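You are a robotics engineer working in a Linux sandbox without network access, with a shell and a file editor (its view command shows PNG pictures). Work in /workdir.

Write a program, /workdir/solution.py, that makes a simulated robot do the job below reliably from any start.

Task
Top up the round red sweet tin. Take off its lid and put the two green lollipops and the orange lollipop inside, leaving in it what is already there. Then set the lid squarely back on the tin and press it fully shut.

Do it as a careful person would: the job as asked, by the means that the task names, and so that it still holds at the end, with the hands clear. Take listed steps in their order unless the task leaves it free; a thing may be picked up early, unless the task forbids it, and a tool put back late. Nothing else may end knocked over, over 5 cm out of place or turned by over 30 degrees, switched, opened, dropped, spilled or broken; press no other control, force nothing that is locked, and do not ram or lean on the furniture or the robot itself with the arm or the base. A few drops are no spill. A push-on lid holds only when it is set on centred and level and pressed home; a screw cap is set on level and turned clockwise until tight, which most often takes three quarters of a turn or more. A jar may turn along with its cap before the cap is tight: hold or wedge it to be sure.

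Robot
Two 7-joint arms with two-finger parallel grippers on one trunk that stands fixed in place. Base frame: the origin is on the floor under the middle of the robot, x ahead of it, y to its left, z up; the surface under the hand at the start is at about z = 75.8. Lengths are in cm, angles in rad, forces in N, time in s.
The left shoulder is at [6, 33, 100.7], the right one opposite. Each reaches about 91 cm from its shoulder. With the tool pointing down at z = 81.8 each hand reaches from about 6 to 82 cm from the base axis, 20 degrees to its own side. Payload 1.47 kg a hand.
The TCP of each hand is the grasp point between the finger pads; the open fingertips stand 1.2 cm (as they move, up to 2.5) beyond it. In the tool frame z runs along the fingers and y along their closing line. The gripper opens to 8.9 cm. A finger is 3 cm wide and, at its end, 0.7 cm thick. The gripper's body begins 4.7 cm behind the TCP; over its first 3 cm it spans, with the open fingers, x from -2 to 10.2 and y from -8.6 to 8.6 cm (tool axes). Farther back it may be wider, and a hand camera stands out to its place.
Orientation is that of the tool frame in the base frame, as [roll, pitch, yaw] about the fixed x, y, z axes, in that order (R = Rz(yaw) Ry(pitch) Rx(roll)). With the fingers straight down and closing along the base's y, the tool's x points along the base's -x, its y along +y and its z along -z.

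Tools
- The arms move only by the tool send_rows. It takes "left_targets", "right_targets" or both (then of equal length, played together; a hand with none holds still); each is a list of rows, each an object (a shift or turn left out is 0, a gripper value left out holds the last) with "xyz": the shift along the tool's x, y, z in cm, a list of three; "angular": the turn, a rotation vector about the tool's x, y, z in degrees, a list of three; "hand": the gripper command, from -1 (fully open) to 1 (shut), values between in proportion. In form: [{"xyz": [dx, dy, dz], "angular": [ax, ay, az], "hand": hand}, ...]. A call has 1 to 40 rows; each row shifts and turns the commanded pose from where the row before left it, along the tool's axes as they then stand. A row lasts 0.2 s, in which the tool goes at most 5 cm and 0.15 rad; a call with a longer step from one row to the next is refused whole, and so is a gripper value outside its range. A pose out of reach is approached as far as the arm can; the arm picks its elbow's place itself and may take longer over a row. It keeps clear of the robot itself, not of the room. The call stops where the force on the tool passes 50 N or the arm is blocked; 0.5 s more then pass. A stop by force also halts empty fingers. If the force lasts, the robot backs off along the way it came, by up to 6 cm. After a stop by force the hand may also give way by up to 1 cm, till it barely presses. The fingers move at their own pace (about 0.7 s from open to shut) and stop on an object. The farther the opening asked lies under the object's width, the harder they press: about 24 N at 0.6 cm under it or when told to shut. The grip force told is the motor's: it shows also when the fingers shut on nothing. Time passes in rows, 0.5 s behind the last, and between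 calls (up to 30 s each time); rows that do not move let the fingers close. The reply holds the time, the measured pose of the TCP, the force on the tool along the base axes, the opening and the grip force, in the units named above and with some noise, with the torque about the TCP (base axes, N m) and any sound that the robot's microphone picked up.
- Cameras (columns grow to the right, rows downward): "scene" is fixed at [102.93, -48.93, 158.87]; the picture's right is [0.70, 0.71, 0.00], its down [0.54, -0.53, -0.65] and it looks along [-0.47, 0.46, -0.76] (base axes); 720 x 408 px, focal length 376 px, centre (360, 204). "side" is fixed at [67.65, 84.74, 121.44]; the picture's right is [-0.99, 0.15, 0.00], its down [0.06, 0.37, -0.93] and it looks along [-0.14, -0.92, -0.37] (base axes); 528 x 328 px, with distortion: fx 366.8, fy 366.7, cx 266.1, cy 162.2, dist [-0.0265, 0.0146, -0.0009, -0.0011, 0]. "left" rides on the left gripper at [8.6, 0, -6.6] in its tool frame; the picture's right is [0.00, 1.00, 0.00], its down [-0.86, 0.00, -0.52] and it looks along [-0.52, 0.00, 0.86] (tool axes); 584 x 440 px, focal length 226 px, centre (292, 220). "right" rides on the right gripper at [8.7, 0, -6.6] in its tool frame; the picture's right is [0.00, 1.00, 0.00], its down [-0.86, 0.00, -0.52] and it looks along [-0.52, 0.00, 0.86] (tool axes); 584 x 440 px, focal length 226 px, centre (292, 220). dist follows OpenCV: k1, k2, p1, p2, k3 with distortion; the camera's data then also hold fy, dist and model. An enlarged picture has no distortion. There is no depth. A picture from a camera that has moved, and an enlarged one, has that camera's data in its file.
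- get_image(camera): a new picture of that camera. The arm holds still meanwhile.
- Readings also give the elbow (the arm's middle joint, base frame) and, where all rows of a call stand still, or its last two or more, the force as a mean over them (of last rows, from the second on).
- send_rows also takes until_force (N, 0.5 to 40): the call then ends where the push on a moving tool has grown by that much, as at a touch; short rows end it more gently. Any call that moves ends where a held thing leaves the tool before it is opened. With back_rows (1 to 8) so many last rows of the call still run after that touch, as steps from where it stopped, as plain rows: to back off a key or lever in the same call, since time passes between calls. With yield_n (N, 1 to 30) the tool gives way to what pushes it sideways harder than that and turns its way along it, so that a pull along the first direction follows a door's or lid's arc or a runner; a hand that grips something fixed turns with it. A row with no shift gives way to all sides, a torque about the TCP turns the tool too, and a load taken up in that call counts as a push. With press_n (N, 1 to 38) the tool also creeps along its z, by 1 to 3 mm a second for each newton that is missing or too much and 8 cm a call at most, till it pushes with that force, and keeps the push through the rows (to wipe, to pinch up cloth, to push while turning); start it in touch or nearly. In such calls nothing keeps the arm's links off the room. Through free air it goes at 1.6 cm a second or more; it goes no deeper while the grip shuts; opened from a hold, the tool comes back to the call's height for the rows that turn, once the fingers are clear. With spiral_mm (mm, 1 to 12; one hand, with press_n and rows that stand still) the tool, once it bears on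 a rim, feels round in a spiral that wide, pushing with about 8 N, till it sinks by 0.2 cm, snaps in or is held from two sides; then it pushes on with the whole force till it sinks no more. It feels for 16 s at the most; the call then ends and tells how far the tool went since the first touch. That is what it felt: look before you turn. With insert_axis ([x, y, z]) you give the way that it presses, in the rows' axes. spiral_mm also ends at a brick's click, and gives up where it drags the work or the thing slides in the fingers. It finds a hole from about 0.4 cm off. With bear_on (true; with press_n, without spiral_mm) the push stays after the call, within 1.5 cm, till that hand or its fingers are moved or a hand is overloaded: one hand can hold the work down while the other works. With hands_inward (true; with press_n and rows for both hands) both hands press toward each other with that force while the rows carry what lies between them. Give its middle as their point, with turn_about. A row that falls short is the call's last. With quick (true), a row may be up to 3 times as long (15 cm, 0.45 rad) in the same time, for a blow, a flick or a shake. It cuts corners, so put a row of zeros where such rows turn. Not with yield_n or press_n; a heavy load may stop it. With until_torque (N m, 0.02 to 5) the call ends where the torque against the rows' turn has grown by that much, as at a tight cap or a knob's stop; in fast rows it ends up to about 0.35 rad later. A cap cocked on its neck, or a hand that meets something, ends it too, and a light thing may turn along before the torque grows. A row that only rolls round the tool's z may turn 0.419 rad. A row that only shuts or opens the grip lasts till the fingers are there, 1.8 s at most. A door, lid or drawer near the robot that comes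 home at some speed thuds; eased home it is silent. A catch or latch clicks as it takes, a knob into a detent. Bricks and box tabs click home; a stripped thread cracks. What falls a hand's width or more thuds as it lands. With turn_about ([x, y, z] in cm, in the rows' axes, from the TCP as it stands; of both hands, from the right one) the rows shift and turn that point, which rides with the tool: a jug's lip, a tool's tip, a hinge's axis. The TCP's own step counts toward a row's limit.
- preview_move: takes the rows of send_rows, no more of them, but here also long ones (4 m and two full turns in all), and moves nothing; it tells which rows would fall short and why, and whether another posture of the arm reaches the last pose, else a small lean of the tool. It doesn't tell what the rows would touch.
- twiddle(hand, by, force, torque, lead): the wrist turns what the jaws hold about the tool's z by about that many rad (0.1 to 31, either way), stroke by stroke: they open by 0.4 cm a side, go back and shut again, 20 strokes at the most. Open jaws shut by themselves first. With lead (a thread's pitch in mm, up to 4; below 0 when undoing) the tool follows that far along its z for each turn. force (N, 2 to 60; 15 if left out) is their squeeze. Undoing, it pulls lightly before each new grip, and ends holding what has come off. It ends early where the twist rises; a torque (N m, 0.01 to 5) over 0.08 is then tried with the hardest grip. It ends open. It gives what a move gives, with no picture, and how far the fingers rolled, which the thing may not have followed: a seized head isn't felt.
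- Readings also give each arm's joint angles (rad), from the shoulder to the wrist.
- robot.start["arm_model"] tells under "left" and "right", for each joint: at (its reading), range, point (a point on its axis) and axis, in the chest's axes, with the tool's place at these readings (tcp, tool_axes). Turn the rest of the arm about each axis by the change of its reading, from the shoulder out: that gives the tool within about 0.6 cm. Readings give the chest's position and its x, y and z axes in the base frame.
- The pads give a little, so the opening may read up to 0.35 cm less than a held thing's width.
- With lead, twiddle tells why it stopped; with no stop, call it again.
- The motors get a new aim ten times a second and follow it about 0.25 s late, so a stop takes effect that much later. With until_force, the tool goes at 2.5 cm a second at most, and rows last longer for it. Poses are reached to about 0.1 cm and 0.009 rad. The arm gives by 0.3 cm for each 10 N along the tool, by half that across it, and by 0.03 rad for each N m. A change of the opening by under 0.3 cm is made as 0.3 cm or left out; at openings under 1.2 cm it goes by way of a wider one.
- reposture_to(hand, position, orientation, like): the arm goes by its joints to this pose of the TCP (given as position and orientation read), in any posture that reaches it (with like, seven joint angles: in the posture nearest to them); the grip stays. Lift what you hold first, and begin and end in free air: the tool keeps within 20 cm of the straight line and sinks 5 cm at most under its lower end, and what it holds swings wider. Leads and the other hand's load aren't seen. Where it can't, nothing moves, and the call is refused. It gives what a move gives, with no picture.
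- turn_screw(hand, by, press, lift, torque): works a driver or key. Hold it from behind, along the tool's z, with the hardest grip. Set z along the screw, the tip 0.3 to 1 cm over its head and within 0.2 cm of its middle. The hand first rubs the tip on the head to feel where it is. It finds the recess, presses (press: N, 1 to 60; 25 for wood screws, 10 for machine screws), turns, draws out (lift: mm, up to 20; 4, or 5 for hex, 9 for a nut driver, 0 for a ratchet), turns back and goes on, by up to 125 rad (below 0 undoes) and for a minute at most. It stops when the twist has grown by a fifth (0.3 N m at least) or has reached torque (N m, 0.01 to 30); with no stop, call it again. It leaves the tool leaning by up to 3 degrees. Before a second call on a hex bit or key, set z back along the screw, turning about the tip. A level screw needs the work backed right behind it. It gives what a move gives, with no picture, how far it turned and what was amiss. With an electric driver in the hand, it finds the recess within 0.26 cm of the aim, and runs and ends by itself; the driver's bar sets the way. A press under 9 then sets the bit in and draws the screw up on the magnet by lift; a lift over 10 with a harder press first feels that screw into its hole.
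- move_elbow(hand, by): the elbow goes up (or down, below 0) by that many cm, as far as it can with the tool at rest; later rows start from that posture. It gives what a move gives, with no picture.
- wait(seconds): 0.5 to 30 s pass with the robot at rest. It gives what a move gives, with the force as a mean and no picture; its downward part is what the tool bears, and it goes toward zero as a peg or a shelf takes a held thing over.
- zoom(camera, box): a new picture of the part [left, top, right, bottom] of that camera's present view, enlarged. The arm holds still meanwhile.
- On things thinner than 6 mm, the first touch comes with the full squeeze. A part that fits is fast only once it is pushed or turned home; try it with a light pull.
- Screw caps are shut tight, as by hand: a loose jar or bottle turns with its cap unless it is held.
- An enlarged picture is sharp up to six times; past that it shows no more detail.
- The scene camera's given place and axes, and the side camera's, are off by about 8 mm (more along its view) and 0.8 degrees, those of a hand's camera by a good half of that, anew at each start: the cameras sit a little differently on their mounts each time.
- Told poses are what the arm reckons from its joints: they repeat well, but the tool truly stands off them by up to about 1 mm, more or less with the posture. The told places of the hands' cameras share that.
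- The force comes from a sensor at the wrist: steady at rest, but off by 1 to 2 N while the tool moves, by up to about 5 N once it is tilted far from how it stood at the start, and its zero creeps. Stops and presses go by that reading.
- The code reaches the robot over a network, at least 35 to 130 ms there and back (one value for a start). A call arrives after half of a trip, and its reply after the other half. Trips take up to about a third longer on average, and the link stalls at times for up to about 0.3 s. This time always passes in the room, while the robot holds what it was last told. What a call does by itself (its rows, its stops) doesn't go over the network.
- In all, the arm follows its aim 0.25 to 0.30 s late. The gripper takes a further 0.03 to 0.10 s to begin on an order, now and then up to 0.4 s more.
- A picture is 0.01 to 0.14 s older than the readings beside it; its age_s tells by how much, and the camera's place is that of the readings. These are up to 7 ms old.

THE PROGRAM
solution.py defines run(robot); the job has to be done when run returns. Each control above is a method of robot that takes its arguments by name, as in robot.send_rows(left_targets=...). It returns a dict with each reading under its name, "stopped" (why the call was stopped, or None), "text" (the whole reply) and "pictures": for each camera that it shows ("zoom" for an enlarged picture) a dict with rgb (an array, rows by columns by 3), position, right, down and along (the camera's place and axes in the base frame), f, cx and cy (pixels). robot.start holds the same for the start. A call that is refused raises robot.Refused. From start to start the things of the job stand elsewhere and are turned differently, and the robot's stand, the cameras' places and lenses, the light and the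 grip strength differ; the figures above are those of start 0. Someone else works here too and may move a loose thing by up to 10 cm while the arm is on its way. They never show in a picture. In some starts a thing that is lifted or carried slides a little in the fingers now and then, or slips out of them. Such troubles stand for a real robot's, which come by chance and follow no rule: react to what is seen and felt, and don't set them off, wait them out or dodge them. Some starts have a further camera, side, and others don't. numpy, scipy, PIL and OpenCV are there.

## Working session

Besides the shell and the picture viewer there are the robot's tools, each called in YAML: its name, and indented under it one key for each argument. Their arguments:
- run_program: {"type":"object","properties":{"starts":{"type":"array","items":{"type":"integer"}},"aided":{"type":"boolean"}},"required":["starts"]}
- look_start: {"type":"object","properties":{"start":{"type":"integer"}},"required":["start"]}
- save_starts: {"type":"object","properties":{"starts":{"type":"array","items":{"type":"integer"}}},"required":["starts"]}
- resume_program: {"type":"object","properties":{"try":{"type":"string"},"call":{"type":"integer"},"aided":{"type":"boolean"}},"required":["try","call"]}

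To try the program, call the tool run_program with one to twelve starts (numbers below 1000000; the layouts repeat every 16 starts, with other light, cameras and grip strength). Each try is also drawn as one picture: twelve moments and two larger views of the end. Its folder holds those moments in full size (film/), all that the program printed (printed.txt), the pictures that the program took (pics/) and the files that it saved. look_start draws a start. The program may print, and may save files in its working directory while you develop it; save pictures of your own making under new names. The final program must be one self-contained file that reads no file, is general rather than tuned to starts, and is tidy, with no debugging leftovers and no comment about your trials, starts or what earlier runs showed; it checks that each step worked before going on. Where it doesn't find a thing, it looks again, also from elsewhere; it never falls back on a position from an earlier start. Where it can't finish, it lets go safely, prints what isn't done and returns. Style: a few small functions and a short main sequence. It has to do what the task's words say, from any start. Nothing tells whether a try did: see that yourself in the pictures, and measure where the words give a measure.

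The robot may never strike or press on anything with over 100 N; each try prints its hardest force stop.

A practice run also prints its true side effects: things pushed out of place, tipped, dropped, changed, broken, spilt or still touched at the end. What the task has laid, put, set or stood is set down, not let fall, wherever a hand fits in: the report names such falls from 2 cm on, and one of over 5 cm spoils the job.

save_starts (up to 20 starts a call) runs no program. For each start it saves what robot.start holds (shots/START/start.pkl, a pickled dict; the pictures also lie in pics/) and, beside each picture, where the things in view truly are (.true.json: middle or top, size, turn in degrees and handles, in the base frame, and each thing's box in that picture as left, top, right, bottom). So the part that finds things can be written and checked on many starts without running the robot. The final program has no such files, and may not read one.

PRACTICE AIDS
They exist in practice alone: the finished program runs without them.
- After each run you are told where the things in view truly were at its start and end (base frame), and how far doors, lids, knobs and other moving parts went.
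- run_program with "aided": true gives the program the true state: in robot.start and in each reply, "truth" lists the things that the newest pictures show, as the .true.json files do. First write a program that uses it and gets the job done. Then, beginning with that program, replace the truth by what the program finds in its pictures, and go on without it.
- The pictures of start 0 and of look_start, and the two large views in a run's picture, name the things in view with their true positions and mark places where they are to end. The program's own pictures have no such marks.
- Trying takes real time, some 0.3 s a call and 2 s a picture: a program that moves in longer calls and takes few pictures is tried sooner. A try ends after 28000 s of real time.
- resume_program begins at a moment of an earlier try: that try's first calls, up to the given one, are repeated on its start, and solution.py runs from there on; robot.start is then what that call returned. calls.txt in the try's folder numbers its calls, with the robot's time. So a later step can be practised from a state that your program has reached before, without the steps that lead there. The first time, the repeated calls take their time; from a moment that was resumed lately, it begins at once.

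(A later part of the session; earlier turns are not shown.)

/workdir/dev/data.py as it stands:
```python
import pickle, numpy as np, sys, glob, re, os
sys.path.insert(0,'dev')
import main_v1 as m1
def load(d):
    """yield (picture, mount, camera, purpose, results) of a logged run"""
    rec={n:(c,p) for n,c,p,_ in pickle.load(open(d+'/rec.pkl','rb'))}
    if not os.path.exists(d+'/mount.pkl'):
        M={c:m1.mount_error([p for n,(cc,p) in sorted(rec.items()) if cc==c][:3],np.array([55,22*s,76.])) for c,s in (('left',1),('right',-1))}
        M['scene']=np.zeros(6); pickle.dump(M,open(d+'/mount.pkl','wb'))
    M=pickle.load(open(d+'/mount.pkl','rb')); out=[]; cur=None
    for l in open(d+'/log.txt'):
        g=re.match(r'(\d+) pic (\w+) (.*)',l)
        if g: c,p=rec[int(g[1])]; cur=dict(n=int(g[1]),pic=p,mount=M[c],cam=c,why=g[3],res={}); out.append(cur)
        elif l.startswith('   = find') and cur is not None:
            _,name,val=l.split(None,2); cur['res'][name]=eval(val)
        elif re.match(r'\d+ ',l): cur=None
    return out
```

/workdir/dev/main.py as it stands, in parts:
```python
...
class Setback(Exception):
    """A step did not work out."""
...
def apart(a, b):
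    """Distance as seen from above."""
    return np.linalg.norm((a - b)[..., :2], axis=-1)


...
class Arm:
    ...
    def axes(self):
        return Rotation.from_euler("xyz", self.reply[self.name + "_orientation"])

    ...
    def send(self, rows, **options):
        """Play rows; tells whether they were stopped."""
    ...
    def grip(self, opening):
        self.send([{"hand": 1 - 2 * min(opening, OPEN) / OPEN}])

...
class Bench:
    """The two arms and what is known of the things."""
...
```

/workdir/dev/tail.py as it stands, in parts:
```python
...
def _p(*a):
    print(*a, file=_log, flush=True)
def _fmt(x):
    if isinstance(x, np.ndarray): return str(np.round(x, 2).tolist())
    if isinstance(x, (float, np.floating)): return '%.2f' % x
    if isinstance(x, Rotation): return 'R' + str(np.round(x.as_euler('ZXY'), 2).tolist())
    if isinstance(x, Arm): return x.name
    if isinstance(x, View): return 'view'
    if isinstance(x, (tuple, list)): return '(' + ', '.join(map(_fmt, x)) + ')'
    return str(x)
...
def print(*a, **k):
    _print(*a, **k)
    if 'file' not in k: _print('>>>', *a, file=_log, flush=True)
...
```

```bash
cd /workdir; sed -n 450,900p dev/main.py; cat dev/tail.py; cat dev/summ.py; cat dev/show.py
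```

```text
    def let_go(self):
        """Set down what is held where the hand is, open the fingers and rise."""
        if self.opening > 0.2 and self.holds(self.opening):
            self.move(at_height(self.position, TABLE), step=0.25, until_force=3)
        if self.position[2] < TRAVEL + 1:
            self.grip(self.opening + 1.2)
            self.rise()


class Bench:
    """The two arms and what is known of the things."""

    def __init__(self, robot):
        self.robot = robot
        self.arms = (Arm(robot, "right", -1), Arm(robot, "left", 1))
        self.views = []
        self.tin = self.lid = self.pile = None
        self.sought = []  # where the lollipop now being fetched was last seen
        self.grasps = []  # where the fingers have gone down for a lollipop
        self.fallen_in = []  # colours of lollipops that left the fingers over the tin

    def take_turn(self, arm):
        for other in self.arms:
            if other is not arm:
                other.park()
        return arm

    def nearest_arm(self, point):
        return self.take_turn(min(self.arms, key=lambda arm: apart(point, arm.shoulder) + arm.side))

    def survey(self):
        """Look the table over with both hands and the fixed camera, and calibrate the hand cameras."""
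        views = []
        for arm in self.arms:
            pictures = self.take_turn(arm).sweep()
            if not arm.mount.any():
                arm.mount = mount_error(pictures, np.array([55, 22 * arm.side, TABLE]))
            views += [View(picture, arm.mount) for picture in pictures]
        self.views = views + [View(self.robot.get_image(camera="scene")["pictures"]["scene"])]

    def hidden(self):
        """The tin's mouth and the knob, whose colours are not those of a loose lollipop."""
        return [(self.tin, TIN_RADIUS + 0.5), (self.lid.middle + KNOB_HEIGHT * UP, 2.0)]

    def drums(self):
        return [(self.tin, TIN_RADIUS), (self.lid.middle + LID_TOP * UP, LID_RADIUS),
                (self.lid.middle + (KNOB_HEIGHT + 0.5) * UP, KNOB_WIDTH / 2)]

    def lid_is_on_tin(self):
        return apart(self.lid.middle, self.tin) < TIN_RADIUS + LID_RADIUS - 1 and self.lid.middle[2] > TABLE + 1.5


# ---------------------------------------------------------------- the lid

def lid_places(bench):
    """Where to look for the lid: its last known place, then wherever a new survey shows a red disc."""
    if bench.lid is not None:
        yield bench.lid.middle
    bench.survey()
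    hits = [red_disc(view, np.array([55, 0, z]), 50) for view in bench.views for z in (TABLE, SEAT)]
    for _, place in sorted(hits, key=lambda hit: -hit[0])[:4]:
        yield place


def look_for_lid(bench, arm=None):
    """Find the lid and give the place of its knob."""
    for place in lid_places(bench):
        looker = bench.take_turn(arm) if arm else bench.nearest_arm(place)
        for _ in range(3):
            view = looker.look_down_on(place, TRAVEL + 3)
            lid = find_lid(view, place, 22, (TABLE, TABLE + 3, SEAT))
            if lid is None:
                break
            knob = find_knob(view, lid)
            if knob is not None and apart(lid.middle, place) < 3:
                bench.lid = lid
                return knob
            place = lid.middle
    raise Setback("the lid was not found")


def look_into_tin(bench, arm):
    """Find the open tin's rim and the pile in it."""
    for height in (TRAVEL + 2, TRAVEL + 12, TRAVEL + 2):
        view = bench.take_turn(arm).look_down_on(bench.tin, height)
        rim = find_rim(view, bench.tin, 20)
        if rim is not None:
            centred, bench.tin = apart(rim, bench.tin) < 2, rim
            if centred:
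                bench.pile = find_pile(view, rim) - rim if bench.pile is None else bench.pile
                return view
    raise Setback("the open tin was not found")


def lid_axes(arm, *places):
    """The most upright way to hold the lid in which the arm reaches all these places."""
    for lean in (0, 0.15, 0.3):
        axes = tool(arm.heading(places[0]), lean)
        if all(arm.reaches(at_height(place, TRAVEL), axes) for place in places):
            return axes
    return None


def lid_spot(bench, arm):
    """A free place beside the tin, off the ways that the lollipops will take."""
    heads = [head for colour in set(WANTED) for head in patches(bench.views, colour, bench.hidden())]
    ways = np.vstack([np.linspace(head, bench.tin, 20) for head in heads] + [bench.tin])
    taken = np.array(heads + [bench.lid.middle])
    spots = [at_height(bench.tin, TABLE) + distance * toward(side * turn)
             for distance, side, turn in product((19, 22, 25), (-1, 1), np.radians(np.arange(60, 121, 10)))]
    spots = [spot for spot in spots
             if abs(spot[0] - bench.tin[0]) < 11.5 and lid_axes(arm, bench.lid.middle, spot) is not None]
    if not spots:
        raise Setback("no place for the lid is within reach")
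    return max(spots, key=lambda spot: min(apart(taken, spot).min(), 17) + 0.5 * min(apart(ways, spot).min(), 14)
               - 0.05 * (apart(spot, bench.tin) + apart(spot, arm.shoulder)))


def lift_lid(bench, arm, knob, goal):
    """Take the lid by its knob and raise it over the height of the tin's rim."""
    axes = lid_axes(arm, knob, goal)
    if axes is None:
        raise Setback("the lid is out of reach")
    stand = tcp_for(knob - (KNOB_HEIGHT - LID_TOP) * UP, axes, 4.5)
    bench.take_turn(arm).travel(at_height(stand, TRAVEL), axes)
    arm.grip(4.5)
    unloaded = arm.load
    still = find_lid(arm.look(), knob, 16, [bench.lid.middle[2]])
    if still is None or apart(still.middle, bench.lid.middle) > 1:
        raise Setback("the lid is no longer where it was seen")
    if arm.lower(stand, axes, late=2.0) is None:
        raise Setback("the fingers did not meet the lid")
    arm.go(at_height(stand, arm.position[2] + 0.3), axes)
    arm.grip(0)
    if not arm.holds(KNOB_WIDTH):
        raise Setback("the knob was missed")
    arm.go(arm.position + 2.5 * UP, step=0.4)
    if arm.load - unloaded > 3.5:
        raise Setback("the tin came up with the lid")
    arm.go(at_height(arm.position, RIM + 2 + LID_HANG), step=1.5)


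def hold_lid_over(bench, arm, place, tolerance):
    """Bring the held lid level over a place, going by the hand camera."""
    for _ in range(6):
        lid = find_lid(arm.look(), arm.position, 12, [arm.position[2] - LID_HANG]) if arm.holds(KNOB_WIDTH) else None
        if lid is None:
            raise Setback("the lid is not in the hand")
        bench.lid = lid
        tilt = lid.tilt * (np.linalg.norm(lid.tilt) > 0.3 * tolerance)
        if apart(lid.middle, place) < tolerance and not tilt.any():
            return
        level = Rotation.from_rotvec(-tilt)
        arm.go(at_height(place, RIM + 2) + level.apply(arm.position - lid.middle), level * arm.axes, step=2.5)


def set_lid_down(bench, arm, spot):
    hold_lid_over(bench, arm, spot, 0.4)
    arm.lower(arm.position - (bench.lid.middle[2] - TABLE) * UP, arm.axes)
    arm.let_go()


def move_lid_aside(bench, knob):
    arm = bench.nearest_arm(knob)
    spot = lid_spot(bench, arm)
    lift_lid(bench, arm, knob, spot)
    set_lid_down(bench, arm, spot)
    look_for_lid(bench)
    if bench.lid_is_on_tin():
        raise Setback("the lid is still on the tin")


def open_tin(bench):
    knob = look_for_lid(bench)
    if bench.tin is None or abs(bench.lid.middle[2] - SEAT) < 0.7:
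        bench.tin = at_height(bench.lid.middle, RIM)
    if bench.lid_is_on_tin():
        move_lid_aside(bench, knob)
    look_into_tin(bench, bench.nearest_arm(bench.tin))


def seat_lid(bench, arm):
    """Sink the held lid over the rim, to just short of its seat; tells whether it went."""
    for _ in range(3):
        hold_lid_over(bench, arm, bench.tin, 0.1)
        start, seat = arm.position, arm.position[2] - bench.lid.middle[2] + SEAT
        arm.move(at_height(start, seat + 0.45), step=0.15, until_force=3)
        if arm.position[2] < seat + 0.75 and arm.holds(KNOB_WIDTH):
            return True
        arm.go(start, step=1.0)
    return False


def press_lid_home(arm):
    """Let go of the knob and press beside it, harder each time, until the lid has snapped home."""
    arm.grip(KNOB_WIDTH + 1.2)
    for force in (15, 22, 30, 38):
        arm.send([{}] * 6, **arm.pressing(force))
        if arm.snapped and force > 15:
            break
    arm.grip(KNOB_WIDTH + 2.4)


def close_tin(bench):
    open_tin(bench)
    arm = bench.nearest_arm(bench.tin)
    knob = look_for_lid(bench, arm)
    lift_lid(bench, arm, knob, bench.tin)
    arm.snapped = False
    if not seat_lid(bench, arm):
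        set_lid_down(bench, arm, knob)
        raise Setback("the lid did not slip over the rim")
    press_lid_home(arm)
    look_for_lid(bench, arm)
    if not arm.snapped or abs(bench.lid.middle[2] - SEAT) > 0.7:
        raise Setback("the lid did not snap home")


# ---------------------------------------------------------------- the lollipops

def look_for_lollipop(bench, colour):
    """A loose lollipop of this colour: near its last known place, else where a survey shows one."""
    for anew in (False, True):
        if anew:
            bench.survey()
        for place in bench.sought + patches(bench.views, colour, bench.hidden()):
            for _ in range(3):
                arm = bench.nearest_arm(place)
                arm.grip(OPEN)
                lollipop = find_lollipop(arm.look_down_on(place), colour, place, 16, bench.hidden())
                if lollipop is None:
                    break
                if apart(lollipop.head, place) < 3:
                    bench.sought = [lollipop.head]
                    return lollipop
                place = lollipop.head
        bench.sought = []
    return None


def plan_drop(bench, arm, axes, position, lollipop):
    """The cost and pose over the tin that lay a lollipop, held as given, on the pile and clear of the wall."""
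    away, plans = bearing_of(-bench.pile), []
    for turn in np.radians(np.arange(-90, 91, 15)):
        spin = Rotation.from_rotvec((away + turn - lollipop.stick) * UP)
        head = bench.tin - 1.8 * toward(away + turn) - 0.5 * abs(np.sin(turn)) * toward(away)
        place = at_height(head, RIM + 1.5) + spin.apply(position - lollipop.head)
        if arm.reaches(place, spin * axes):
            plans.append((turn ** 2, place, spin * axes))
    return min(plans, key=lambda plan: plan[0], default=None)


def plan_grasp(bench, lollipop):
    """The best grasp across the head that is in reach, clears the tin and the lid and can end in the tin."""
    plans = []
    for arm, flip, lean in product(bench.arms, (0, np.pi), (0, 0.17, -0.17, 0.35)):
        axes = tool(lollipop.stick + flip, lean)
        position = tcp_for(lollipop.head - HEAD_HEIGHT / 2 * UP, axes, HEAD_WIDTH)
        if not (arm.reaches(position, axes) and arm.reaches(at_height(position, HOVER), axes)):
            continue
        gap = clearance(position, axes, STRADDLE, bench.drums())
        drop = plan_drop(bench, arm, axes, position, lollipop)
        if gap > 0.6 and drop is not None:
            outward = max(0, axes.apply([1, 0, 0])[1] * np.sign(position[1] - bench.tin[1]))
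            cost = drop[0] + 2 * abs(lean) + 0.3 * (max(0, 2 - gap) + outward) + 0.03 * apart(position, arm.shoulder)
            plans.append((cost, Grasp(arm, position, axes)))
    return min(plans, key=lambda plan: plan[0], default=(0, None))[1]


def plan_slide(bench, arm, lollipop):
    """The fingertips' pose on the head, and the shortest free shift after which it can be gripped."""
    heading = arm.heading(lollipop.head)
    body = lollipop.head + np.outer(np.linspace(-1, STICK_END - 2, 4), toward(lollipop.stick))
    for distance, turn in product((4, 7, 10, 14), np.radians([180, 150, 210, 120, 240, 90, 270, 45, 315, 0])):
        shift = distance * toward(heading + turn)
        if any(apart(body + share * shift, middle).min() < min(radius + 3.5, apart(body, middle).min() - 0.2)
               for share in (0.5, 1) for middle, radius in bench.drums()):
            continue
        if any(plan_grasp(bench, lollipop._replace(head=lollipop.head + share * shift)) is None for share in (0.7, 1)):
            continue
        for lean, twist in product((0, 0.35, 0.6, 0.85), (0, 1, -1, 2, -2)):
            axes = tool(heading + twist, lean)
            corner = 1.5 * np.cos(lean) * toward(heading + twist) * (lean > 0)
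            stand = tcp_for(lollipop.head + HEAD_HEIGHT / 2 * UP + corner, axes, 0)
            if all(arm.reaches(place, axes) and clearance(place, axes, 0, bench.drums()) > 0.5
                   for place in (stand, stand + shift, at_height(stand, HOVER))):
                return stand, axes, shift
    raise Setback("a lollipop lies where it cannot be gripped")


def slide_to_free_place(bench, lollipop):
    """Draw a lollipop that cannot be gripped where it lies to a better place, under the shut fingertips."""
    arm = bench.nearest_arm(lollipop.head)
    stand, axes, shift = plan_slide(bench, arm, lollipop)
    arm.grip(0)
    arm.travel(at_height(stand, HOVER), axes)
    short = arm.lower(stand, axes, late=0.3)
    if short is not None and short < 4:
        arm.send([{}] * 4, **arm.pressing(4))
        arm.move(arm.position + shift, step=0.5, **arm.pressing(4))
        bench.sought = [lollipop.head + shift]
    arm.rise()


def pick_up(bench, colour, lollipop, grasp):
    arm = bench.take_turn(grasp.arm)
    arm.travel(at_height(grasp.position, HOVER), grasp.axes)
    arm.grip(STRADDLE)
    bench.grasps.append(lollipop.head)
    still = find_lollipop(arm.look(), colour, lollipop.head, 8, bench.hidden())
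    if still is None or apart(still.head, lollipop.head) > 0.6 or abs(np.sin(still.stick - lollipop.stick)) > 0.2:
        raise Setback("the lollipop is no longer where it was seen")
    short = arm.lower(tcp_for(at_height(lollipop.head, TABLE), grasp.axes, STRADDLE), grasp.axes, early=1.3)
    if short is None or short > 0.55:
        raise Setback("the fingers did not get down beside the lollipop")
    arm.go(grasp.position + (short + 0.08) * UP, grasp.axes)
    arm.grip(0)
    if not arm.holds(HEAD_WIDTH):
        raise Setback("the lollipop was missed")
    arm.go(at_height(arm.position, RIM + 1.5 + grasp.position[2] - lollipop.head[2]), step=1.5)


def held_lollipop(colour, lollipop, grasp):
    """Where the lollipop in the fingers is."""
    arm = grasp.arm
    turn = arm.axes * grasp.axes.inv()
    near = arm.position + turn.apply(lollipop.head - grasp.position)
    held = find_lollipop(arm.look(), colour, near, 6.5, stick=bearing_of(turn.apply(toward(lollipop.stick))))
    if held is None or not arm.holds(HEAD_WIDTH):
        raise Setback("the lollipop is not in the hand")
    return held


def hold_over_tin(bench, colour, lollipop, grasp):
    """Bring the held lollipop over its place on the pile, going by the hand camera."""
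    arm = grasp.arm
    for _ in range(5):
        held = held_lollipop(colour, lollipop, grasp)
        plan = plan_drop(bench, arm, arm.axes, arm.position, held)
        if plan is None:
            raise Setback("the tin is out of reach")
        _, place, axes = plan
        if apart(place, arm.position) < 0.4 and (axes * arm.axes.inv()).magnitude() < 0.3:
            break
        arm.go(place, axes, step=2.5)
    return held


def lay_in_tin(bench, colour, lollipop, grasp):
    """Set the held lollipop down on the pile and give the place of its head."""
    arm = grasp.arm
    for _ in range(3):
        held = hold_over_tin(bench, colour, lollipop, grasp)
        start = arm.position
        short = arm.lower(start - (held.head[2] - HEAD_HEIGHT / 2 - RIM) * UP, arm.axes, early=0.5, late=RIM - TABLE - 1.5)
        if short is not None and short < -HEAD_HEIGHT and arm.holds(HEAD_WIDTH):
            arm.grip(HEAD_WIDTH + 1)
            return at_height(held.head, RIM + short + HEAD_HEIGHT / 2)
        axes = arm.axes
        look_into_tin(bench, arm)
        arm.go(at_height(start, HOVER), axes)
    raise Setback("the lollipop did not get down onto the pile")


def lies_in_tin(bench, arm, colour, head):
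    """Whether a lollipop of this colour shows in the tin, at about that place."""
    view = look_into_tin(bench, arm)
    return apart(head, bench.tin) < 4.5 and find_lollipop(view, colour, at_height(bench.tin, head[2]), TIN_RADIUS) is not None


def put_in(bench, colour):
    lollipop = look_for_lollipop(bench, colour)
    if lollipop is None:
        if colour in bench.fallen_in and lies_in_tin(bench, bench.nearest_arm(bench.tin), colour, bench.tin - 2.5 * UP):
            return bench.fallen_in.remove(colour)
        move_lid_aside(bench, look_for_lid(bench))
        raise Setback(f"no loose {colour} lollipop was found")
    if plan_grasp(bench, lollipop) is None or sum(apart(place, lollipop.head) < 0.5 for place in bench.grasps) > 1:
        slide_to_free_place(bench, lollipop)
        lollipop = look_for_lollipop(bench, colour)
    grasp = lollipop and plan_grasp(bench, lollipop)
    if not grasp:
        raise Setback("the lollipop did not slide to where it can be gripped")
    pick_up(bench, colour, lollipop, grasp)
    try:
        head = lay_in_tin(bench, colour, lollipop, grasp)
    except Setback:
        bench.fallen_in += [colour] * int(apart(grasp.arm.position, bench.tin) < 2 * TIN_RADIUS)
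        raise
    if not lies_in_tin(bench, grasp.arm, colour, head):
        bench.fallen_in.append(colour)
        raise Setback("the lollipop is not seen in the tin")
    bench.sought = []


# ---------------------------------------------------------------- the job

def attempt(bench, step, *arguments):
    """Try a step a few times, letting go safely after each setback; tells whether it worked."""
    for count in range(7):
        try:
            step(bench, *arguments)
            return True
        except (Setback, bench.robot.Refused) as setback:
            print("Setback:", setback)
        for arm in bench.arms:
            with suppress(bench.robot.Refused):
                arm.let_go()
                if count % 3 == 2:
                    arm.unfold()
    return False


def run(robot):
    bench = Bench(robot)
    for arm in bench.arms:
        arm.unfold()
    if attempt(bench, open_tin):
        undone = [f"one {colour} lollipop is not in the tin" for colour in WANTED if not attempt(bench, put_in, colour)]
        undone += [] if attempt(bench, close_tin) else ["the lid is not pressed shut"]
    else:
        undone = ["the tin is not opened and nothing is put in"]
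    for arm in bench.arms:
        with suppress(Setback, robot.Refused):
            arm.park()
    print("Not done: " + "; ".join(undone) if undone else "Done: the lollipops are in and the lid is shut.")


# ---- development logging
import sys as _sys, pickle as _pickle
_log = open('log.txt', 'w'); _n = [0]; _rec = []
def _p(*a):
    print(*a, file=_log, flush=True)
def _fmt(x):
    if isinstance(x, np.ndarray): return str(np.round(x, 2).tolist())
    if isinstance(x, (float, np.floating)): return '%.2f' % x
    if isinstance(x, Rotation): return 'R' + str(np.round(x.as_euler('ZXY'), 2).tolist())
    if isinstance(x, Arm): return x.name
    if isinstance(x, View): return 'view'
    if isinstance(x, (tuple, list)): return '(' + ', '.join(map(_fmt, x)) + ')'
    return str(x)
class _Proxy:
    def __init__(s, r): s._r = r; s.start = r.start; s.Refused = r.Refused
    def __getattr__(s, name):
        def call(**kw):
            who = []; f = _sys._getframe(1)
            while f and len(who) < 9:
                if f.f_code.co_name not in ('send', 'move', 'wrap', '_mv', 'go', 'attempt', 'run', '_run_code', '<module>') and f.f_code.co_filename.endswith('solution.py'): who.append(f.f_code.co_name)
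                f = f.f_back
            r = getattr(s._r, name)(**kw); _n[0] += 1
            if name == 'get_image':
                _rec.append((_n[0], kw['camera'], r['pictures'][kw['camera']], r.get('truth')))
                _p(_n[0], 'pic', kw['camera'], '<'.join(who[1:3]))
            elif 'time' in r:
                h = kw.get('hand') or ('left' if 'left_targets' in kw else 'right')
                ex = [x[:110] for x in r['text'].split('\n') if not x.startswith(('left_', 'right_', 'time', 'chest', 'stopped')) and 'joints allow' not in x]
                st = r['stopped'] or ''
                _p(_n[0], '<'.join(who[:2]), h[0], r[h + '_position'], 'Fz', r[h + '_contact_force'][2], 'w', r[h + '_grip_width'], 'TOUCH' if 'as much as was asked' in st else st[:150], ex or '')
            return r
        return call
def _wrap(name):
    fn = globals()[name]
    def wrap(*a, **k):
        out = fn(*a, **k)
        _p('   =', name, _fmt(out)); return out
    globals()[name] = wrap
for _f in ('mount_error', 'find_lid', 'find_knob', 'find_rim', 'find_pile', 'find_lollipop', 'patches', 'lid_spot', 'plan_slide', 'lay_in_tin'):
    if _f in globals(): _wrap(_f)
_held = held_lollipop
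def held_lollipop(colour, lollipop, grasp):
    h = _held(colour, lollipop, grasp); arm = grasp.arm
    near = arm.position + (arm.axes * grasp.axes.inv()).apply(lollipop.head - grasp.position)
    _p('   = inhand along %.2f across %.2f' % ((h.head - near) @ toward(h.stick), (h.head - near) @ toward(h.stick + np.pi / 2))); return h
_move = Arm.move
def _mv(self, position, axes=None, step=3.5, **o):
    st = _move(self, position, axes, step, **o)
    if not st and not o:
        d = np.linalg.norm(self.position - position); a = 0 if axes is None else (axes * self.axes.inv()).magnitude()
        if d > 0.5 or a > 0.04: _p('   !! short by %.2f cm %.2f rad' % (d, a), self.reply[self.name + '_joint angles'])
    return st
Arm.move = _mv
_print = print
def print(*a, **k):
    _print(*a, **k)
    if 'file' not in k: _print('>>>', *a, file=_log, flush=True)
_run = run
def run(robot):
    import os; _p('cwd', os.getcwd(), sorted(robot.start))
    try: _run(_Proxy(robot))
    finally: _pickle.dump(_rec, open('rec.pkl', 'wb'))
import sys,re,glob
for d in sorted(glob.glob('runs/%s_start*'%sys.argv[1]), key=lambda x:int(x.split('start')[1])):
    L=open(d+'/log.txt').read().splitlines()
    ih=[l.split()[3] for l in L if 'inhand' in l]
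    lay=[l.split()[-1].strip(']') for l in L if '= lay_in_tin' in l]
    seat=[re.search(r', ([\d.]+)\] Fz',l).group(1)+'T'*('TOUCH' in l) for l in L if re.match(r'\d+ seat_lid',l)]
    snd=[l.split()[1][:4]+':'+l.split('heard: ')[1].strip("']") for l in L if 'heard' in l]
    print(d.split('start')[1],'ih',' '.join(ih),'| lay',' '.join(lay),'| seat',' '.join(seat),'|',' '.join(snd))
    for i,l in enumerate(L):
        if '!!' in l and 'rise' not in L[i-1]: print('     ',L[i-1][:60],l)
        elif ('stopped in' in l and 'Setback' not in l) or ('Setback' in l and 'stopped in' not in l) or 'inject' in l: print('     ',l.replace('; the commanded pose is now the measured one','')[:130])
import sys; sys.path.insert(0,'dev')
from data import *; from PIL import Image
ims=[]
for a in sys.argv[1:]:
    d,n=a.split(':'); rec={k:p for k,c,p,_ in pickle.load(open('runs/'+d+'/rec.pkl','rb'))}
    ims.append(np.array(Image.fromarray(rec[int(n)]['rgb']).resize((480,360))))
while len(ims)>3 and len(ims)%3: ims.append(ims[0]*0)
Image.fromarray(np.vstack([np.hstack(ims[i:i+3]) for i in range(0,len(ims),3)])).save('dev/o.png')
```

```bash
cd /workdir; grep -n "" runs/021_start325/log.txt | cut -c1-200 | sed -n '/^[0-9]*:140 /,/^[0-9]*:200 /p'; cat runs/021_start325/printed.txt | head -30; cat dev/x1.py
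```

```text
194:140 pic right look_down_on<look_for_lollipop
195:   = find_lollipop ([61.7, -32.1, 76.4], -0.31)
196:141 travel<pick_up r [61.71, -32.16, 88.53] Fz -0.6 w 8.87  
197:142 grip<pick_up r [61.75, -32.14, 88.52] Fz -0.2 w 7.36  
198:143 pic right pick_up<put_in
199:   = find_lollipop ([61.6, -32.1, 76.4], -0.31)
200:144 lower<pick_up r [61.71, -32.1, 79.05] Fz -0.4 w 7.36  
201:145 lower<pick_up r [61.76, -32.1, 77.82] Fz 0.4 w 7.4 TOUCH 
202:146 pick_up<put_in r [61.64, -32.14, 78.36] Fz -0.7 w 7.36  
203:147 grip<pick_up r [61.64, -32.15, 78.37] Fz -0.7 w 5.6  
204:148 pick_up<put_in r [61.63, -32.05, 87.22] Fz -0.3 w 5.6  
205:149 pic right held_lollipop<held_lollipop
206:   = find_lollipop ([61.83, -32.05, 85.46], -0.32)
207:   = inhand along 0.19 across 0.06
208:150 hold_over_tin<lay_in_tin r [60.56, -7.6, 86.96] Fz 0.0 w 0.0 stopped in row 21 (right hand): the held thing left the tool; the commanded pose is now the measured one 
209:>>> Setback: stopped in row 21 (right hand): the held thing left the tool; the commanded pose is now the measured one
210:151 grip<let_go r [60.53, -7.57, 86.97] Fz -0.3 w 1.21  
211:152 rise<let_go r [60.59, -7.56, 91.56] Fz 0.0 w 1.21  
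212:   = patches ([61.8, -32.4, 76.4], [56.2, -30.0, 76.4])
213:153 grip<look_for_lollipop r [60.59, -7.55, 91.54] Fz -0.1 w 8.87  
214:154 travel<look_down_on r [55.65, -32.26, 92.52] Fz -0.3 w 8.87  
215:155 pic right look_down_on<look_for_lollipop
216:   = find_lollipop None
217:156 grip<look_for_lollipop r [55.67, -32.2, 92.55] Fz -0.3 w 8.87  
218:157 travel<look_down_on r [55.78, -32.52, 92.45] Fz -0.3 w 8.87  
219:158 pic right look_down_on<look_for_lollipop
220:   = find_lollipop None
221:159 grip<look_for_lollipop r [55.78, -32.49, 92.46] Fz -0.2 w 8.87  
222:160 travel<look_down_on r [50.18, -30.34, 92.49] Fz -0.2 w 8.87  
223:161 pic right look_down_on<look_for_lollipop
224:   = find_lollipop None
225:162 travel<sweep r [46.05, -21.99, 100.03] Fz -0.1 w 8.87  
226:163 pic right sweep<survey
227:164 travel<sweep r [64.1, -24.0, 104.93] Fz -0.4 w 8.87  
228:165 pic right sweep<survey
229:166 travel<sweep r [53.9, -19.98, 99.97] Fz -0.3 w 8.87  
230:167 pic right sweep<survey
231:168 travel<park r [42.03, -34.07, 106.01] Fz 0.0 w 8.87  
232:169 travel<sweep l [46.01, 21.88, 99.88] Fz 0.2 w 8.87  
233:170 pic left sweep<survey
234:171 travel<sweep l [63.94, 24.13, 104.95] Fz -0.5 w 8.87  
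235:172 pic left sweep<survey
236:173 travel<sweep l [54.02, 19.9, 99.96] Fz -0.3 w 8.87  
237:174 pic left sweep<survey
238:175 travel<park l [42.05, 34.13, 105.99] Fz 0.2 w 8.87  
239:176 pic scene look_for_lollipop<put_in
240:   = patches ([57.4, -11.2, 76.4])
241:177 grip<look_for_lollipop r [42.08, -34.03, 106.01] Fz -0.2 w 8.87  
242:178 travel<look_down_on r [51.83, -13.61, 92.46] Fz -0.2 w 8.87  
243:179 pic right look_down_on<look_for_lollipop
244:   = find_lollipop ([57.6, -11.3, 76.4], 2.57)
245:   = plan_slide ([57.6, -11.3, 79.23], R[1.54, 0.0, -3.14], [-4.23, -5.58, 0.0])
246:180 grip<slide_to_free_place r [51.83, -13.59, 92.46] Fz -0.3 w 0.0  
247:181 travel<slide_to_free_place r [57.61, -11.38, 88.43] Fz -0.4 w 0.0  
248:182 lower<slide_to_free_place r [57.6, -11.35, 80.29] Fz 0.0 w 0.0  
249:183 lower<slide_to_free_place r [57.64, -11.39, 79.26] Fz 0.0 w 0.0 TOUCH 
250:184 slide_to_free_place<put_in r [57.65, -11.38, 79.26] Fz 3.9 w 0.0  
251:185 slide_to_free_place<put_in r [53.49, -16.93, 79.25] Fz 3.2 w 0.0  
252:186 rise<slide_to_free_place r [53.42, -16.95, 91.28] Fz -0.9 w 0.0  
253:   = patches ([57.4, -11.2, 76.4])
254:187 grip<look_for_lollipop r [53.44, -16.89, 91.38] Fz -0.5 w 8.84  
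255:188 travel<look_down_on r [47.69, -18.85, 92.47] Fz 0.0 w 8.84  
256:189 pic right look_down_on<look_for_lollipop
257:   = find_lollipop ([54.17, -16.08, 76.4], 2.57)
258:190 travel<pick_up r [54.17, -16.1, 88.51] Fz -0.3 w 8.84  
259:191 grip<pick_up r [54.18, -16.11, 88.51] Fz -0.1 w 7.36  
260:192 pic right pick_up<put_in
261:   = find_lollipop ([54.07, -16.08, 76.4], 2.57)
262:193 lower<pick_up r [54.18, -16.14, 79.0] Fz -0.2 w 7.36  
263:194 lower<pick_up r [54.25, -16.08, 77.8] Fz 0.0 w 7.36 TOUCH 
264:195 pick_up<put_in r [54.12, -16.16, 78.3] Fz -0.5 w 7.36  
265:196 grip<pick_up r [54.13, -16.15, 78.32] Fz -0.3 w 5.6  
266:197 pick_up<put_in r [54.14, -16.16, 87.25] Fz -0.4 w 5.6  
267:198 pic right held_lollipop<held_lollipop
268:   = find_lollipop ([53.94, -16.06, 85.49], 2.56)
269:   = inhand along 0.22 across 0.03
270:199 hold_over_tin<lay_in_tin r [60.23, -0.22, 87.22] Fz -0.3 w 5.6  
271:200 pic right held_lollipop<held_lollipop
Setback: the lollipop is not in the hand
Setback: stopped in row 6 (left hand): the held thing left the tool; the commanded pose is now the measured one
Setback: the lollipop was missed
Setback: stopped in row 21 (right hand): the held thing left the tool; the commanded pose is now the measured one
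Setback: stopped in row 1 (right hand): the held thing left the tool; the commanded pose is now the measured one
Setback: stopped in row 5 (right hand): the held thing left the tool; the commanded pose is now the measured one
Done: the lollipops are in and the lid is shut.

def gauge(bench, arm, knob, tag):
    axes = lid_axes(arm, knob)
    stand = tcp_for(knob - (KNOB_HEIGHT - LID_TOP) * UP, axes, 4.5)
    arm.travel(at_height(stand, TRAVEL), axes); arm.grip(4.5)
    out = []
    for _ in range(3):
        arm.lower(stand, axes, late=2.0)
        z0 = arm.position[2]
        arm.send([{}] * 10, **arm.pressing(8))
        out.append((round(z0, 2), round(arm.position[2], 2), arm.reply[arm.name + '_contact_force'][2]))
        arm.rise(90)
    print(tag, [tuple(map(float, o)) for o in out])
    arm.rise()

def _run(robot):
    bench = Bench(robot)
    for arm in bench.arms: arm.unfold()
    bench.survey()
    knob = look_for_lid(bench); arm = bench.nearest_arm(knob)
    gauge(bench, arm, knob, 'start')
    open_tin(bench); close_tin(bench)
    gauge(bench, arm, look_for_lid(bench), 'shut ')
    knob = look_for_lid(bench); axes = lid_axes(arm, knob)
    stand = tcp_for(knob - (KNOB_HEIGHT - LID_TOP) * UP, axes, 4.5)
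    arm.travel(at_height(stand, TRAVEL), axes); arm.lower(stand, axes, late=2.0)
    arm.send([{}] * 10, **arm.pressing(38)); print(arm.reply['text'].count('heard')); arm.rise()
    gauge(bench, arm, knob, '38 N ')
```

```bash
cd /workdir; cat > dev/inj.py <<'EOF'

# ---- development: drops made on purpose, chosen by the start number
import os as _os
_S = int(_os.getcwd().split('start')[-1])
_kind, _dist = _S // 10000, (_S % 10000) // 160 / 4.0   # kind, distance from the tin's middle
_B = [None]; _done = [0]
_init = Bench.__init__
def _i(self, robot): _init(self, robot); _B[0] = self
Bench.__init__ = _i
_go = Arm.go
def _stack():
    f = _sys._getframe(1); out = []
    while f: out.append(f.f_code.co_name); f = f.f_back
    return out
def _g(self, position, axes=None, step=3.5):
    st = _stack(); b = _B[0]
    want = {1: 'hold_over_tin' in st, 2: 'hold_lid_over' in st and 'move_lid_aside' in st, 3: 'seat_lid' in st and 'hold_lid_over' in st,
            4: 'hold_over_tin' in st}.get(_kind, False)
    if want and _kind == 4 and not _done[0] and len(b.grasps) < 3: want = False
    if want and not _done[0] and apart(position, self.position) > 5:
        _done[0] = 1
        sh = np.linspace(0, 1, 400); pts = self.position + sh[:, None] * (position - self.position)
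        k = np.argmin(np.abs(apart(pts, b.tin) - _dist))
        ax = self.axes if axes is None else Rotation.from_rotvec((axes * self.axes.inv()).as_rotvec() * sh[k]) * self.axes
        _go(self, pts[k], ax, step)
        _p('inject drop at', _fmt(self.position - b.tin), 'dist %.1f' % apart(self.position, b.tin))
        self.grip(self.opening + 1.0); self.send([{}] * 2); self.grip(0)
        _rec.append((-1, 'scene', self.robot._r.zoom(camera='scene', box=[200, 60, 520, 300])['pictures']['zoom'], None))
        _rec.append((-2, self.name, self.robot._r.get_image(camera=self.name)['pictures'][self.name], None))
        raise Setback('injected: the held thing left the tool')
    return _go(self, position, axes, step)
Arm.go = _g
EOF
cat dev/main.py dev/tail.py dev/inj.py > solution.py
python3 - <<'EOF'
def s(kind,d,lay): return kind*10000+int(d*4)*160+lay
print([s(1,d,l) for d,l in ((3,0),(4.5,1),(6,2),(7,3),(8,4),(9.5,5))]+[s(2,d,l) for d,l in ((1.5,6),(3,7),(5,8),(7.5,9),(10,10),(13,11))])
EOF
```

```text
[11920, 12881, 13842, 14483, 15124, 16085, 20966, 21927, 23208, 24809, 26410, 28331]
```

run_program:
  starts: [11920,12881,13842,14483,15124,16085,20966,21927,23208,24809,26410,28331]

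```text
start 11920: the program ran to its end; ended at 295 s after 189 calls; force stops 0; side effects: none; picture: runs/022_start11920/film.png
truly, at the start (base frame, cm): sweet tin middle [63.0, -5.0, 80.0], turned -90.0 degrees; lollipop middle [60.1, 31.2, 76.4], turned 169.0 degrees; lollipop middle [77.9, 24.7, 76.4], turned 154.0 degrees; lollipop middle [73.8, -32.1, 76.4], turned -22.0 degrees; lid middle [63.0, -5.0, 84.8], turned -90.0 degrees
truly, at the end (base frame, cm): sweet tin middle [63.2, -5.0, 80.0], turned -90.0 degrees; lollipop middle [62.4, -2.2, 80.5], turned 177.0 degrees; lollipop middle [64.2, -5.1, 81.2], turned -168.0 degrees; lollipop middle [64.2, -4.9, 82.0], turned 161.0 degrees; lid middle [63.2, -5.0, 84.8], turned -89.0 degrees; lollipop middle [62.6, -4.9, 80.2], turned 147.0 degrees; lollipop gift pack middle [47.2, -75.8, 90.0], turned -5.0 degrees
Setback: the lollipop was missed
Setback: injected: the held thing left the tool
Setback: stopped in row 5 (right hand): the held thing left the tool; the commanded pose is now the measured one
Done: the lollipops are in and the lid is shut.

start 12881: the program ran to its end; ended at 274 s after 167 calls; force stops 0; side effects: none; picture: runs/022_start12881/film.png
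truly, at the start (base frame, cm): sweet tin middle [63.0, 0.0, 80.0], turned -90.0 degrees; lollipop middle [58.6, 31.9, 76.4], turned -87.0 degrees; lollipop middle [73.3, 36.7, 76.4], turned 9.0 degrees; lollipop middle [53.5, -37.3, 76.4], turned -31.0 degrees; lid middle [63.0, 0.0, 84.8], turned -90.0 degrees
truly, at the end (base frame, cm): sweet tin middle [63.0, 0.0, 80.0], turned -90.0 degrees; lollipop middle [61.1, 1.9, 80.6], turned -157.0 degrees; lollipop middle [63.2, -1.0, 80.9], turned -172.0 degrees; lollipop middle [63.3, 0.0, 81.9], turned 171.0 degrees; lollipop gift pack middle [47.2, -70.8, 90.0], turned -5.0 degrees; lollipop gift pack middle [47.2, -70.5, 86.0], turned -180.0 degrees; lollipop gift pack middle [47.2, -70.1, 82.0], turned -10.0 degrees
Setback: injected: the held thing left the tool
Done: the lollipops are in and the lid is shut.

start 13842: the program ran to its end; ended at 304 s after 184 calls; force stops 0; side effects: none; picture: runs/022_start13842/film.png
truly, at the start (base frame, cm): sweet tin middle [53.0, -10.0, 80.0], turned -90.0 degrees; lollipop middle [43.4, 27.4, 76.4], turned -122.0 degrees; lollipop middle [77.6, 9.2, 76.4], turned -118.0 degrees; lollipop middle [53.6, -45.1, 76.4], turned -106.0 degrees; lid middle [53.0, -10.0, 84.8], turned -90.0 degrees
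truly, at the end (base frame, cm): sweet tin middle [53.0, -10.0, 80.0], turned -90.0 degrees; lollipop middle [52.9, -10.2, 81.6], turned -177.0 degrees; lollipop middle [52.2, -10.3, 80.8], turned -171.0 degrees; lollipop middle [52.9, -9.9, 82.4], turned -177.0 degrees; lid middle [53.0, -10.0, 84.8], turned -90.0 degrees; lollipop middle [53.2, -8.7, 80.0], turned 140.0 degrees; lollipop middle [53.3, -11.5, 79.2], turned -135.0 degrees
Setback: stopped in row 6 (left hand): the held thing left the tool; the commanded pose is now the measured one
Setback: injected: the held thing left the tool
Done: the lollipops are in and the lid is shut.

start 14483: the program ran to its end; ended at 292 s after 167 calls; force stops 0; side effects: none; picture: runs/022_start14483/film.png
truly, at the start (base frame, cm): sweet tin middle [68.0, 5.0, 80.0], turned -90.0 degrees; lollipop middle [50.8, 42.4, 76.4], turned -64.0 degrees; lollipop middle [77.0, 26.4, 76.4], turned -90.0 degrees; lollipop middle [61.9, -19.6, 76.4], turned 147.0 degrees; lid middle [68.0, 5.0, 84.8], turned -90.0 degrees
truly, at the end (base frame, cm): sweet tin middle [68.0, 4.9, 80.0], turned -90.0 degrees; lollipop middle [68.3, 4.9, 81.6], turned -158.0 degrees; lollipop middle [68.1, 4.7, 80.8], turned -159.0 degrees; lollipop middle [67.8, 4.9, 82.4], turned -174.0 degrees; lollipop gift pack middle [52.2, -65.8, 90.0], turned -5.0 degrees; lollipop gift pack middle [52.2, -65.5, 86.0], turned 180.0 degrees; lollipop gift pack middle [52.2, -65.1, 82.0], turned -10.0 degrees; lollipop gift pack middle [52.2, -65.0, 78.0], turned 180.0 degrees; lid middle [68.0, 4.9, 84.8], turned -90.0 degrees
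Setback: injected: the held thing left the tool
Done: the lollipops are in and the lid is shut.

start 15124: the program ran to its end; ended at 390 s after 240 calls; force stops 0; side effects: none; picture: runs/022_start15124/film.png
truly, at the start (base frame, cm): sweet tin middle [63.0, 5.0, 80.0], turned -90.0 degrees; lollipop middle [51.0, 31.6, 76.4], turned -74.0 degrees; lollipop middle [75.0, 27.5, 76.4], turned 140.0 degrees; lollipop middle [57.7, -34.4, 76.4], turned 61.0 degrees; lid middle [63.0, 5.0, 84.8], turned -90.0 degrees
truly, at the end (base frame, cm): sweet tin middle [63.0, 5.0, 80.0], turned -90.0 degrees; lollipop middle [63.2, 6.3, 80.8], turned -175.0 degrees; lollipop middle [60.9, 2.8, 80.8], turned 152.0 degrees; lollipop middle [63.7, 5.7, 82.2], turned 168.0 degrees; lollipop gift pack middle [47.2, -65.8, 90.0], turned -5.0 degrees; lollipop gift pack middle [47.2, -65.5, 86.0], turned -180.0 degrees; lollipop gift pack middle [47.2, -65.1, 82.0], turned -10.0 degrees; lid middle [63.0, 5.0, 84.8], turned -90.0 degrees; lollipop gift pack middle [47.2, -65.0, 78.0], turned 180.0 degrees; lollipop gift pack middle [74.2, -61.0, 98.0], turned 10.0 degrees; lollipop gift pack middle [74.2, -61.5, 94.0], turned 178.0 degrees; lollipop middle [63.1, 6.6, 80.0], turned 142.0 degrees
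Setback: injected: the held thing left the tool
Setback: the lollipop was missed
Setback: the lollipop did not get down onto the pile
Done: the lollipops are in and the lid is shut.

start 16085: the program ran to its end; ended at 278 s after 166 calls; force stops 0; side effects: none; picture: runs/022_start16085/film.png
truly, at the start (base frame, cm): sweet tin middle [58.0, 0.0, 80.0], turned -90.0 degrees; lollipop middle [45.8, 6.6, 76.4], turned -85.0 degrees; lollipop middle [68.8, 21.6, 76.4], turned -93.0 degrees; lollipop middle [63.5, -32.7, 76.4], turned -20.0 degrees; lid middle [58.0, 0.0, 84.8], turned -90.0 degrees
truly, at the end (base frame, cm): sweet tin middle [58.0, 0.0, 80.0], turned -90.0 degrees; lollipop middle [57.7, 0.1, 81.6], turned -178.0 degrees; lollipop middle [57.9, 0.1, 80.8], turned -175.0 degrees; lollipop middle [58.0, 0.3, 82.4], turned 168.0 degrees; lollipop gift pack middle [42.2, -70.8, 90.0], turned -5.0 degrees; lollipop gift pack middle [42.2, -70.5, 86.0], turned 180.0 degrees; lollipop gift pack middle [69.2, -66.0, 98.0], turned 10.0 degrees; lollipop gift pack middle [42.2, -70.1, 82.0], turned -10.0 degrees; lid middle [58.0, 0.0, 84.8], turned -90.0 degrees; lollipop gift pack middle [69.2, -66.5, 94.0], turned 178.0 degrees
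Setback: injected: the held thing left the tool
Done: the lollipops are in and the lid is shut.

start 20966: the program ran to its end; ended at 257 s after 169 calls; force stops 0; side effects: none; picture: runs/022_start20966/film.png
truly, at the start (base frame, cm): sweet tin middle [53.0, 10.0, 80.0], turned -90.0 degrees; lollipop middle [35.4, 21.3, 76.4], turned 97.0 degrees; lollipop middle [80.7, 32.8, 76.4], turned -45.0 degrees; lollipop middle [54.5, -24.2, 76.4], turned 6.0 degrees; lid middle [53.0, 10.0, 84.8], turned -90.0 degrees
truly, at the end (base frame, cm): sweet tin middle [53.1, 10.1, 80.0], turned -90.0 degrees; lollipop middle [52.7, 9.9, 80.8], turned -177.0 degrees; lollipop middle [53.0, 10.3, 81.6], turned -162.0 degrees; lollipop middle [53.5, 10.1, 82.4], turned -177.0 degrees; lollipop gift pack middle [37.2, -60.8, 90.0], turned -5.0 degrees; lollipop gift pack middle [64.2, -56.0, 98.0], turned 10.0 degrees; lollipop gift pack middle [37.2, -60.5, 86.0], turned -180.0 degrees; lollipop gift pack middle [64.2, -56.5, 94.0], turned 178.0 degrees; lid middle [53.1, 10.1, 84.8], turned -88.0 degrees; lollipop gift pack middle [37.2, -60.1, 82.0], turned -10.0 degrees; lollipop gift pack middle [64.2, -57.4, 90.0], turned 5.0 degrees; lollipop middle [53.2, 11.4, 80.0], turned 140.0 degrees; lollipop middle [53.4, 8.6, 79.2], turned -135.0 degrees; lollipop gift pack middle [64.2, -57.7, 86.0], turned -170.0 degrees; lollipop gift pack middle [37.2, -60.0, 78.0], turned 180.0 degrees; lollipop middle [52.9, 10.8, 78.4], turned 160.0 degrees
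Setback: injected: the held thing left the tool
Setback: the lid is no longer where it was seen
Setback: the lid is no longer where it was seen
Done: the lollipops are in and the lid is shut.

start 21927: the program ran to its end; ended at 129 s after 104 calls; force stops 0; side effects: none; picture: runs/022_start21927/film.png
truly, at the start (base frame, cm): sweet tin middle [58.0, 5.0, 80.0], turned -90.0 degrees; lollipop middle [41.5, 15.4, 76.4], turned -176.0 degrees; lollipop middle [71.3, 28.1, 76.4], turned 156.0 degrees; lollipop middle [47.1, -23.4, 76.4], turned -48.0 degrees; lid middle [58.0, 5.0, 84.8], turned -90.0 degrees
truly, at the end (base frame, cm): sweet tin middle [58.0, 5.1, 80.0], turned -90.0 degrees; lollipop middle [41.5, 15.4, 76.4], turned -176.0 degrees; tin top [58.0, 5.1, 76.4], turned -90.0 degrees; lollipop middle [71.3, 28.1, 76.4], turned 156.0 degrees; lollipop middle [47.1, -23.4, 76.4], turned -48.0 degrees; lid middle [56.4, 15.6, 82.4], turned -99.0 degrees; lollipop gift pack middle [42.2, -65.8, 90.0], turned -5.0 degrees; lollipop gift pack middle [42.2, -65.5, 86.0], turned 180.0 degrees; lollipop gift pack middle [42.2, -65.1, 82.0], turned -10.0 degrees; lollipop gift pack middle [69.2, -61.0, 98.0], turned 10.0 degrees; lollipop gift pack middle [69.2, -61.5, 94.0], turned 178.0 degrees; lollipop gift pack middle [42.2, -65.0, 78.0], turned 180.0 degrees; lollipop gift pack middle [69.2, -62.4, 90.0], turned 5.0 degrees; lollipop middle [58.2, 6.4, 80.0], turned 140.0 degrees; lollipop middle [58.3, 3.6, 79.2], turned -135.0 degrees; lollipop middle [57.8, 5.7, 78.4], turned 160.0 degrees
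Setback: injected: the held thing left the tool
Setback: the lid is no longer where it was seen
Setback: the knob was missed
Setback: the knob was missed
Setback: the knob was missed
Setback: the knob was missed
Setback: the knob was missed
Not done: the tin is not opened and nothing is put in

start 23208: the program ran to its end; ended at 155 s after 108 calls; force stops 0; side effects: none; picture: runs/022_start23208/film.png
truly, at the start (base frame, cm): sweet tin middle [63.0, -5.0, 80.0], turned -90.0 degrees; lollipop middle [57.9, 29.2, 76.4], turned -21.0 degrees; lollipop middle [81.3, 29.0, 76.4], turned 20.0 degrees; lollipop middle [57.8, -32.4, 76.4], turned 66.0 degrees; lid middle [63.0, -5.0, 84.8], turned -90.0 degrees
truly, at the end (base frame, cm): sweet tin middle [63.0, -5.0, 80.0], turned -90.0 degrees; lollipop middle [57.9, 29.2, 76.4], turned -21.0 degrees; lollipop middle [81.3, 29.0, 76.4], turned 20.0 degrees; lollipop middle [57.8, -32.4, 76.4], turned 66.0 degrees; lid middle [68.6, -13.8, 82.4], turned -95.0 degrees; lollipop gift pack middle [47.2, -75.8, 90.0], turned -5.0 degrees
Setback: injected: the held thing left the tool
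Setback: the lid is no longer where it was seen
Setback: the knob was missed
Setback: the lid is no longer where it was seen
Setback: the knob was missed
Setback: the lid is no longer where it was seen
Setback: the knob was missed
Not done: the tin is not opened and nothing is put in

start 24809: the program ran to its end; ended at 129 s after 94 calls; force stops 0; side effects: none; picture: runs/022_start24809/film.png
truly, at the start (base frame, cm): sweet tin middle [58.0, 5.0, 80.0], turned -90.0 degrees; lollipop middle [49.6, 28.0, 76.4], turned -178.0 degrees; lollipop middle [65.6, 35.1, 76.4], turned 2.0 degrees; lollipop middle [49.6, -34.5, 76.4], turned 74.0 degrees; lid middle [58.0, 5.0, 84.8], turned -90.0 degrees
truly, at the end (base frame, cm): sweet tin middle [57.9, 5.0, 80.0], turned -90.0 degrees; lollipop middle [49.6, 28.0, 76.4], turned -178.0 degrees; tin top [57.9, 5.0, 76.4], turned -90.0 degrees; lollipop middle [65.6, 35.1, 76.4], turned 2.0 degrees; lollipop middle [49.6, -34.5, 76.4], turned 74.0 degrees; lollipop gift pack middle [42.2, -65.8, 90.0], turned -5.0 degrees; lollipop gift pack middle [42.2, -65.5, 86.0], turned -180.0 degrees; lollipop gift pack middle [69.2, -61.0, 98.0], turned 10.0 degrees; lollipop gift pack middle [42.2, -65.1, 82.0], turned -10.0 degrees; lollipop gift pack middle [69.2, -61.5, 94.0], turned 178.0 degrees; lollipop gift pack middle [42.2, -65.0, 78.0], turned 180.0 degrees; lollipop gift pack middle [69.2, -62.4, 90.0], turned 5.0 degrees; lollipop middle [58.1, 6.3, 80.0], turned 140.0 degrees; lollipop middle [58.2, 3.6, 79.2], turned -135.0 degrees; lollipop middle [57.7, 5.7, 78.4], turned 160.0 degrees; lid middle [63.6, -3.7, 82.4], turned -100.0 degrees
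Setback: injected: the held thing left the tool
Setback: the lid is no longer where it was seen
Setback: the knob was missed
Setback: the lid is no longer where it was seen
Setback: the knob was missed
Setback: the lid is no longer where it was seen
Setback: the knob was missed
Not done: the tin is not opened and nothing is put in

start 26410: the program ran to its end; ended at 104 s after 81 calls; force stops 0; side effects: none; picture: runs/022_start26410/film.png
truly, at the start (base frame, cm): sweet tin middle [63.0, -5.0, 80.0], turned -90.0 degrees; lollipop middle [63.9, 11.8, 76.4], turned 30.0 degrees; lollipop middle [79.4, 23.7, 76.4], turned -166.0 degrees; lollipop middle [49.1, -4.7, 76.4], turned -62.0 degrees; lid middle [63.0, -5.0, 84.8], turned -90.0 degrees
truly, at the end (base frame, cm): sweet tin middle [63.0, -5.1, 80.0], turned -90.0 degrees; lollipop middle [63.9, 11.8, 76.4], turned 30.0 degrees; lollipop middle [79.4, 23.7, 76.4], turned -166.0 degrees; lollipop middle [49.1, -4.7, 76.4], turned -62.0 degrees; lid middle [57.8, -14.0, 82.5], turned -84.0 degrees; lollipop gift pack middle [47.2, -75.8, 90.0], turned -5.0 degrees
Setback: injected: the held thing left the tool
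Setback: the lid is no longer where it was seen
Setback: the lid is no longer where it was seen
Setback: the lid is no longer where it was seen
Setback: the lid is no longer where it was seen
Setback: the lid is no longer where it was seen
Setback: the lid is no longer where it was seen
Not done: the tin is not opened and nothing is put in

start 28331: the program ran to its end; ended at 114 s after 82 calls; force stops 0; side effects: none; picture: runs/022_start28331/film.png
truly, at the start (base frame, cm): sweet tin middle [63.0, 0.0, 80.0], turned -90.0 degrees; lollipop middle [48.2, 2.5, 76.4], turned 52.0 degrees; lollipop middle [66.6, 34.4, 76.4], turned 149.0 degrees; lollipop middle [59.4, -38.1, 76.4], turned 33.0 degrees; lid middle [63.0, 0.0, 84.8], turned -90.0 degrees
truly, at the end (base frame, cm): sweet tin middle [63.0, 0.0, 80.0], turned -90.0 degrees; lollipop middle [48.2, 2.5, 76.4], turned 52.0 degrees; tin top [63.0, 0.0, 76.4], turned -90.0 degrees; lollipop middle [66.6, 34.4, 76.4], turned 149.0 degrees; lollipop middle [59.4, -38.1, 76.4], turned 33.0 degrees; lid middle [56.4, 11.5, 82.1], turned -95.0 degrees; lollipop gift pack middle [47.2, -70.8, 90.0], turned -5.0 degrees; lollipop gift pack middle [47.2, -70.5, 86.0], turned -180.0 degrees; lollipop gift pack middle [47.2, -70.1, 82.0], turned -10.0 degrees
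Setback: injected: the held thing left the tool
Setback: the lid is no longer where it was seen
Setback: the lid is no longer where it was seen
Setback: the lid is no longer where it was seen
Setback: the lid is no longer where it was seen
Setback: the lid is no longer where it was seen
Setback: the lid is no longer where it was seen
Not done: the tin is not opened and nothing is put in
```

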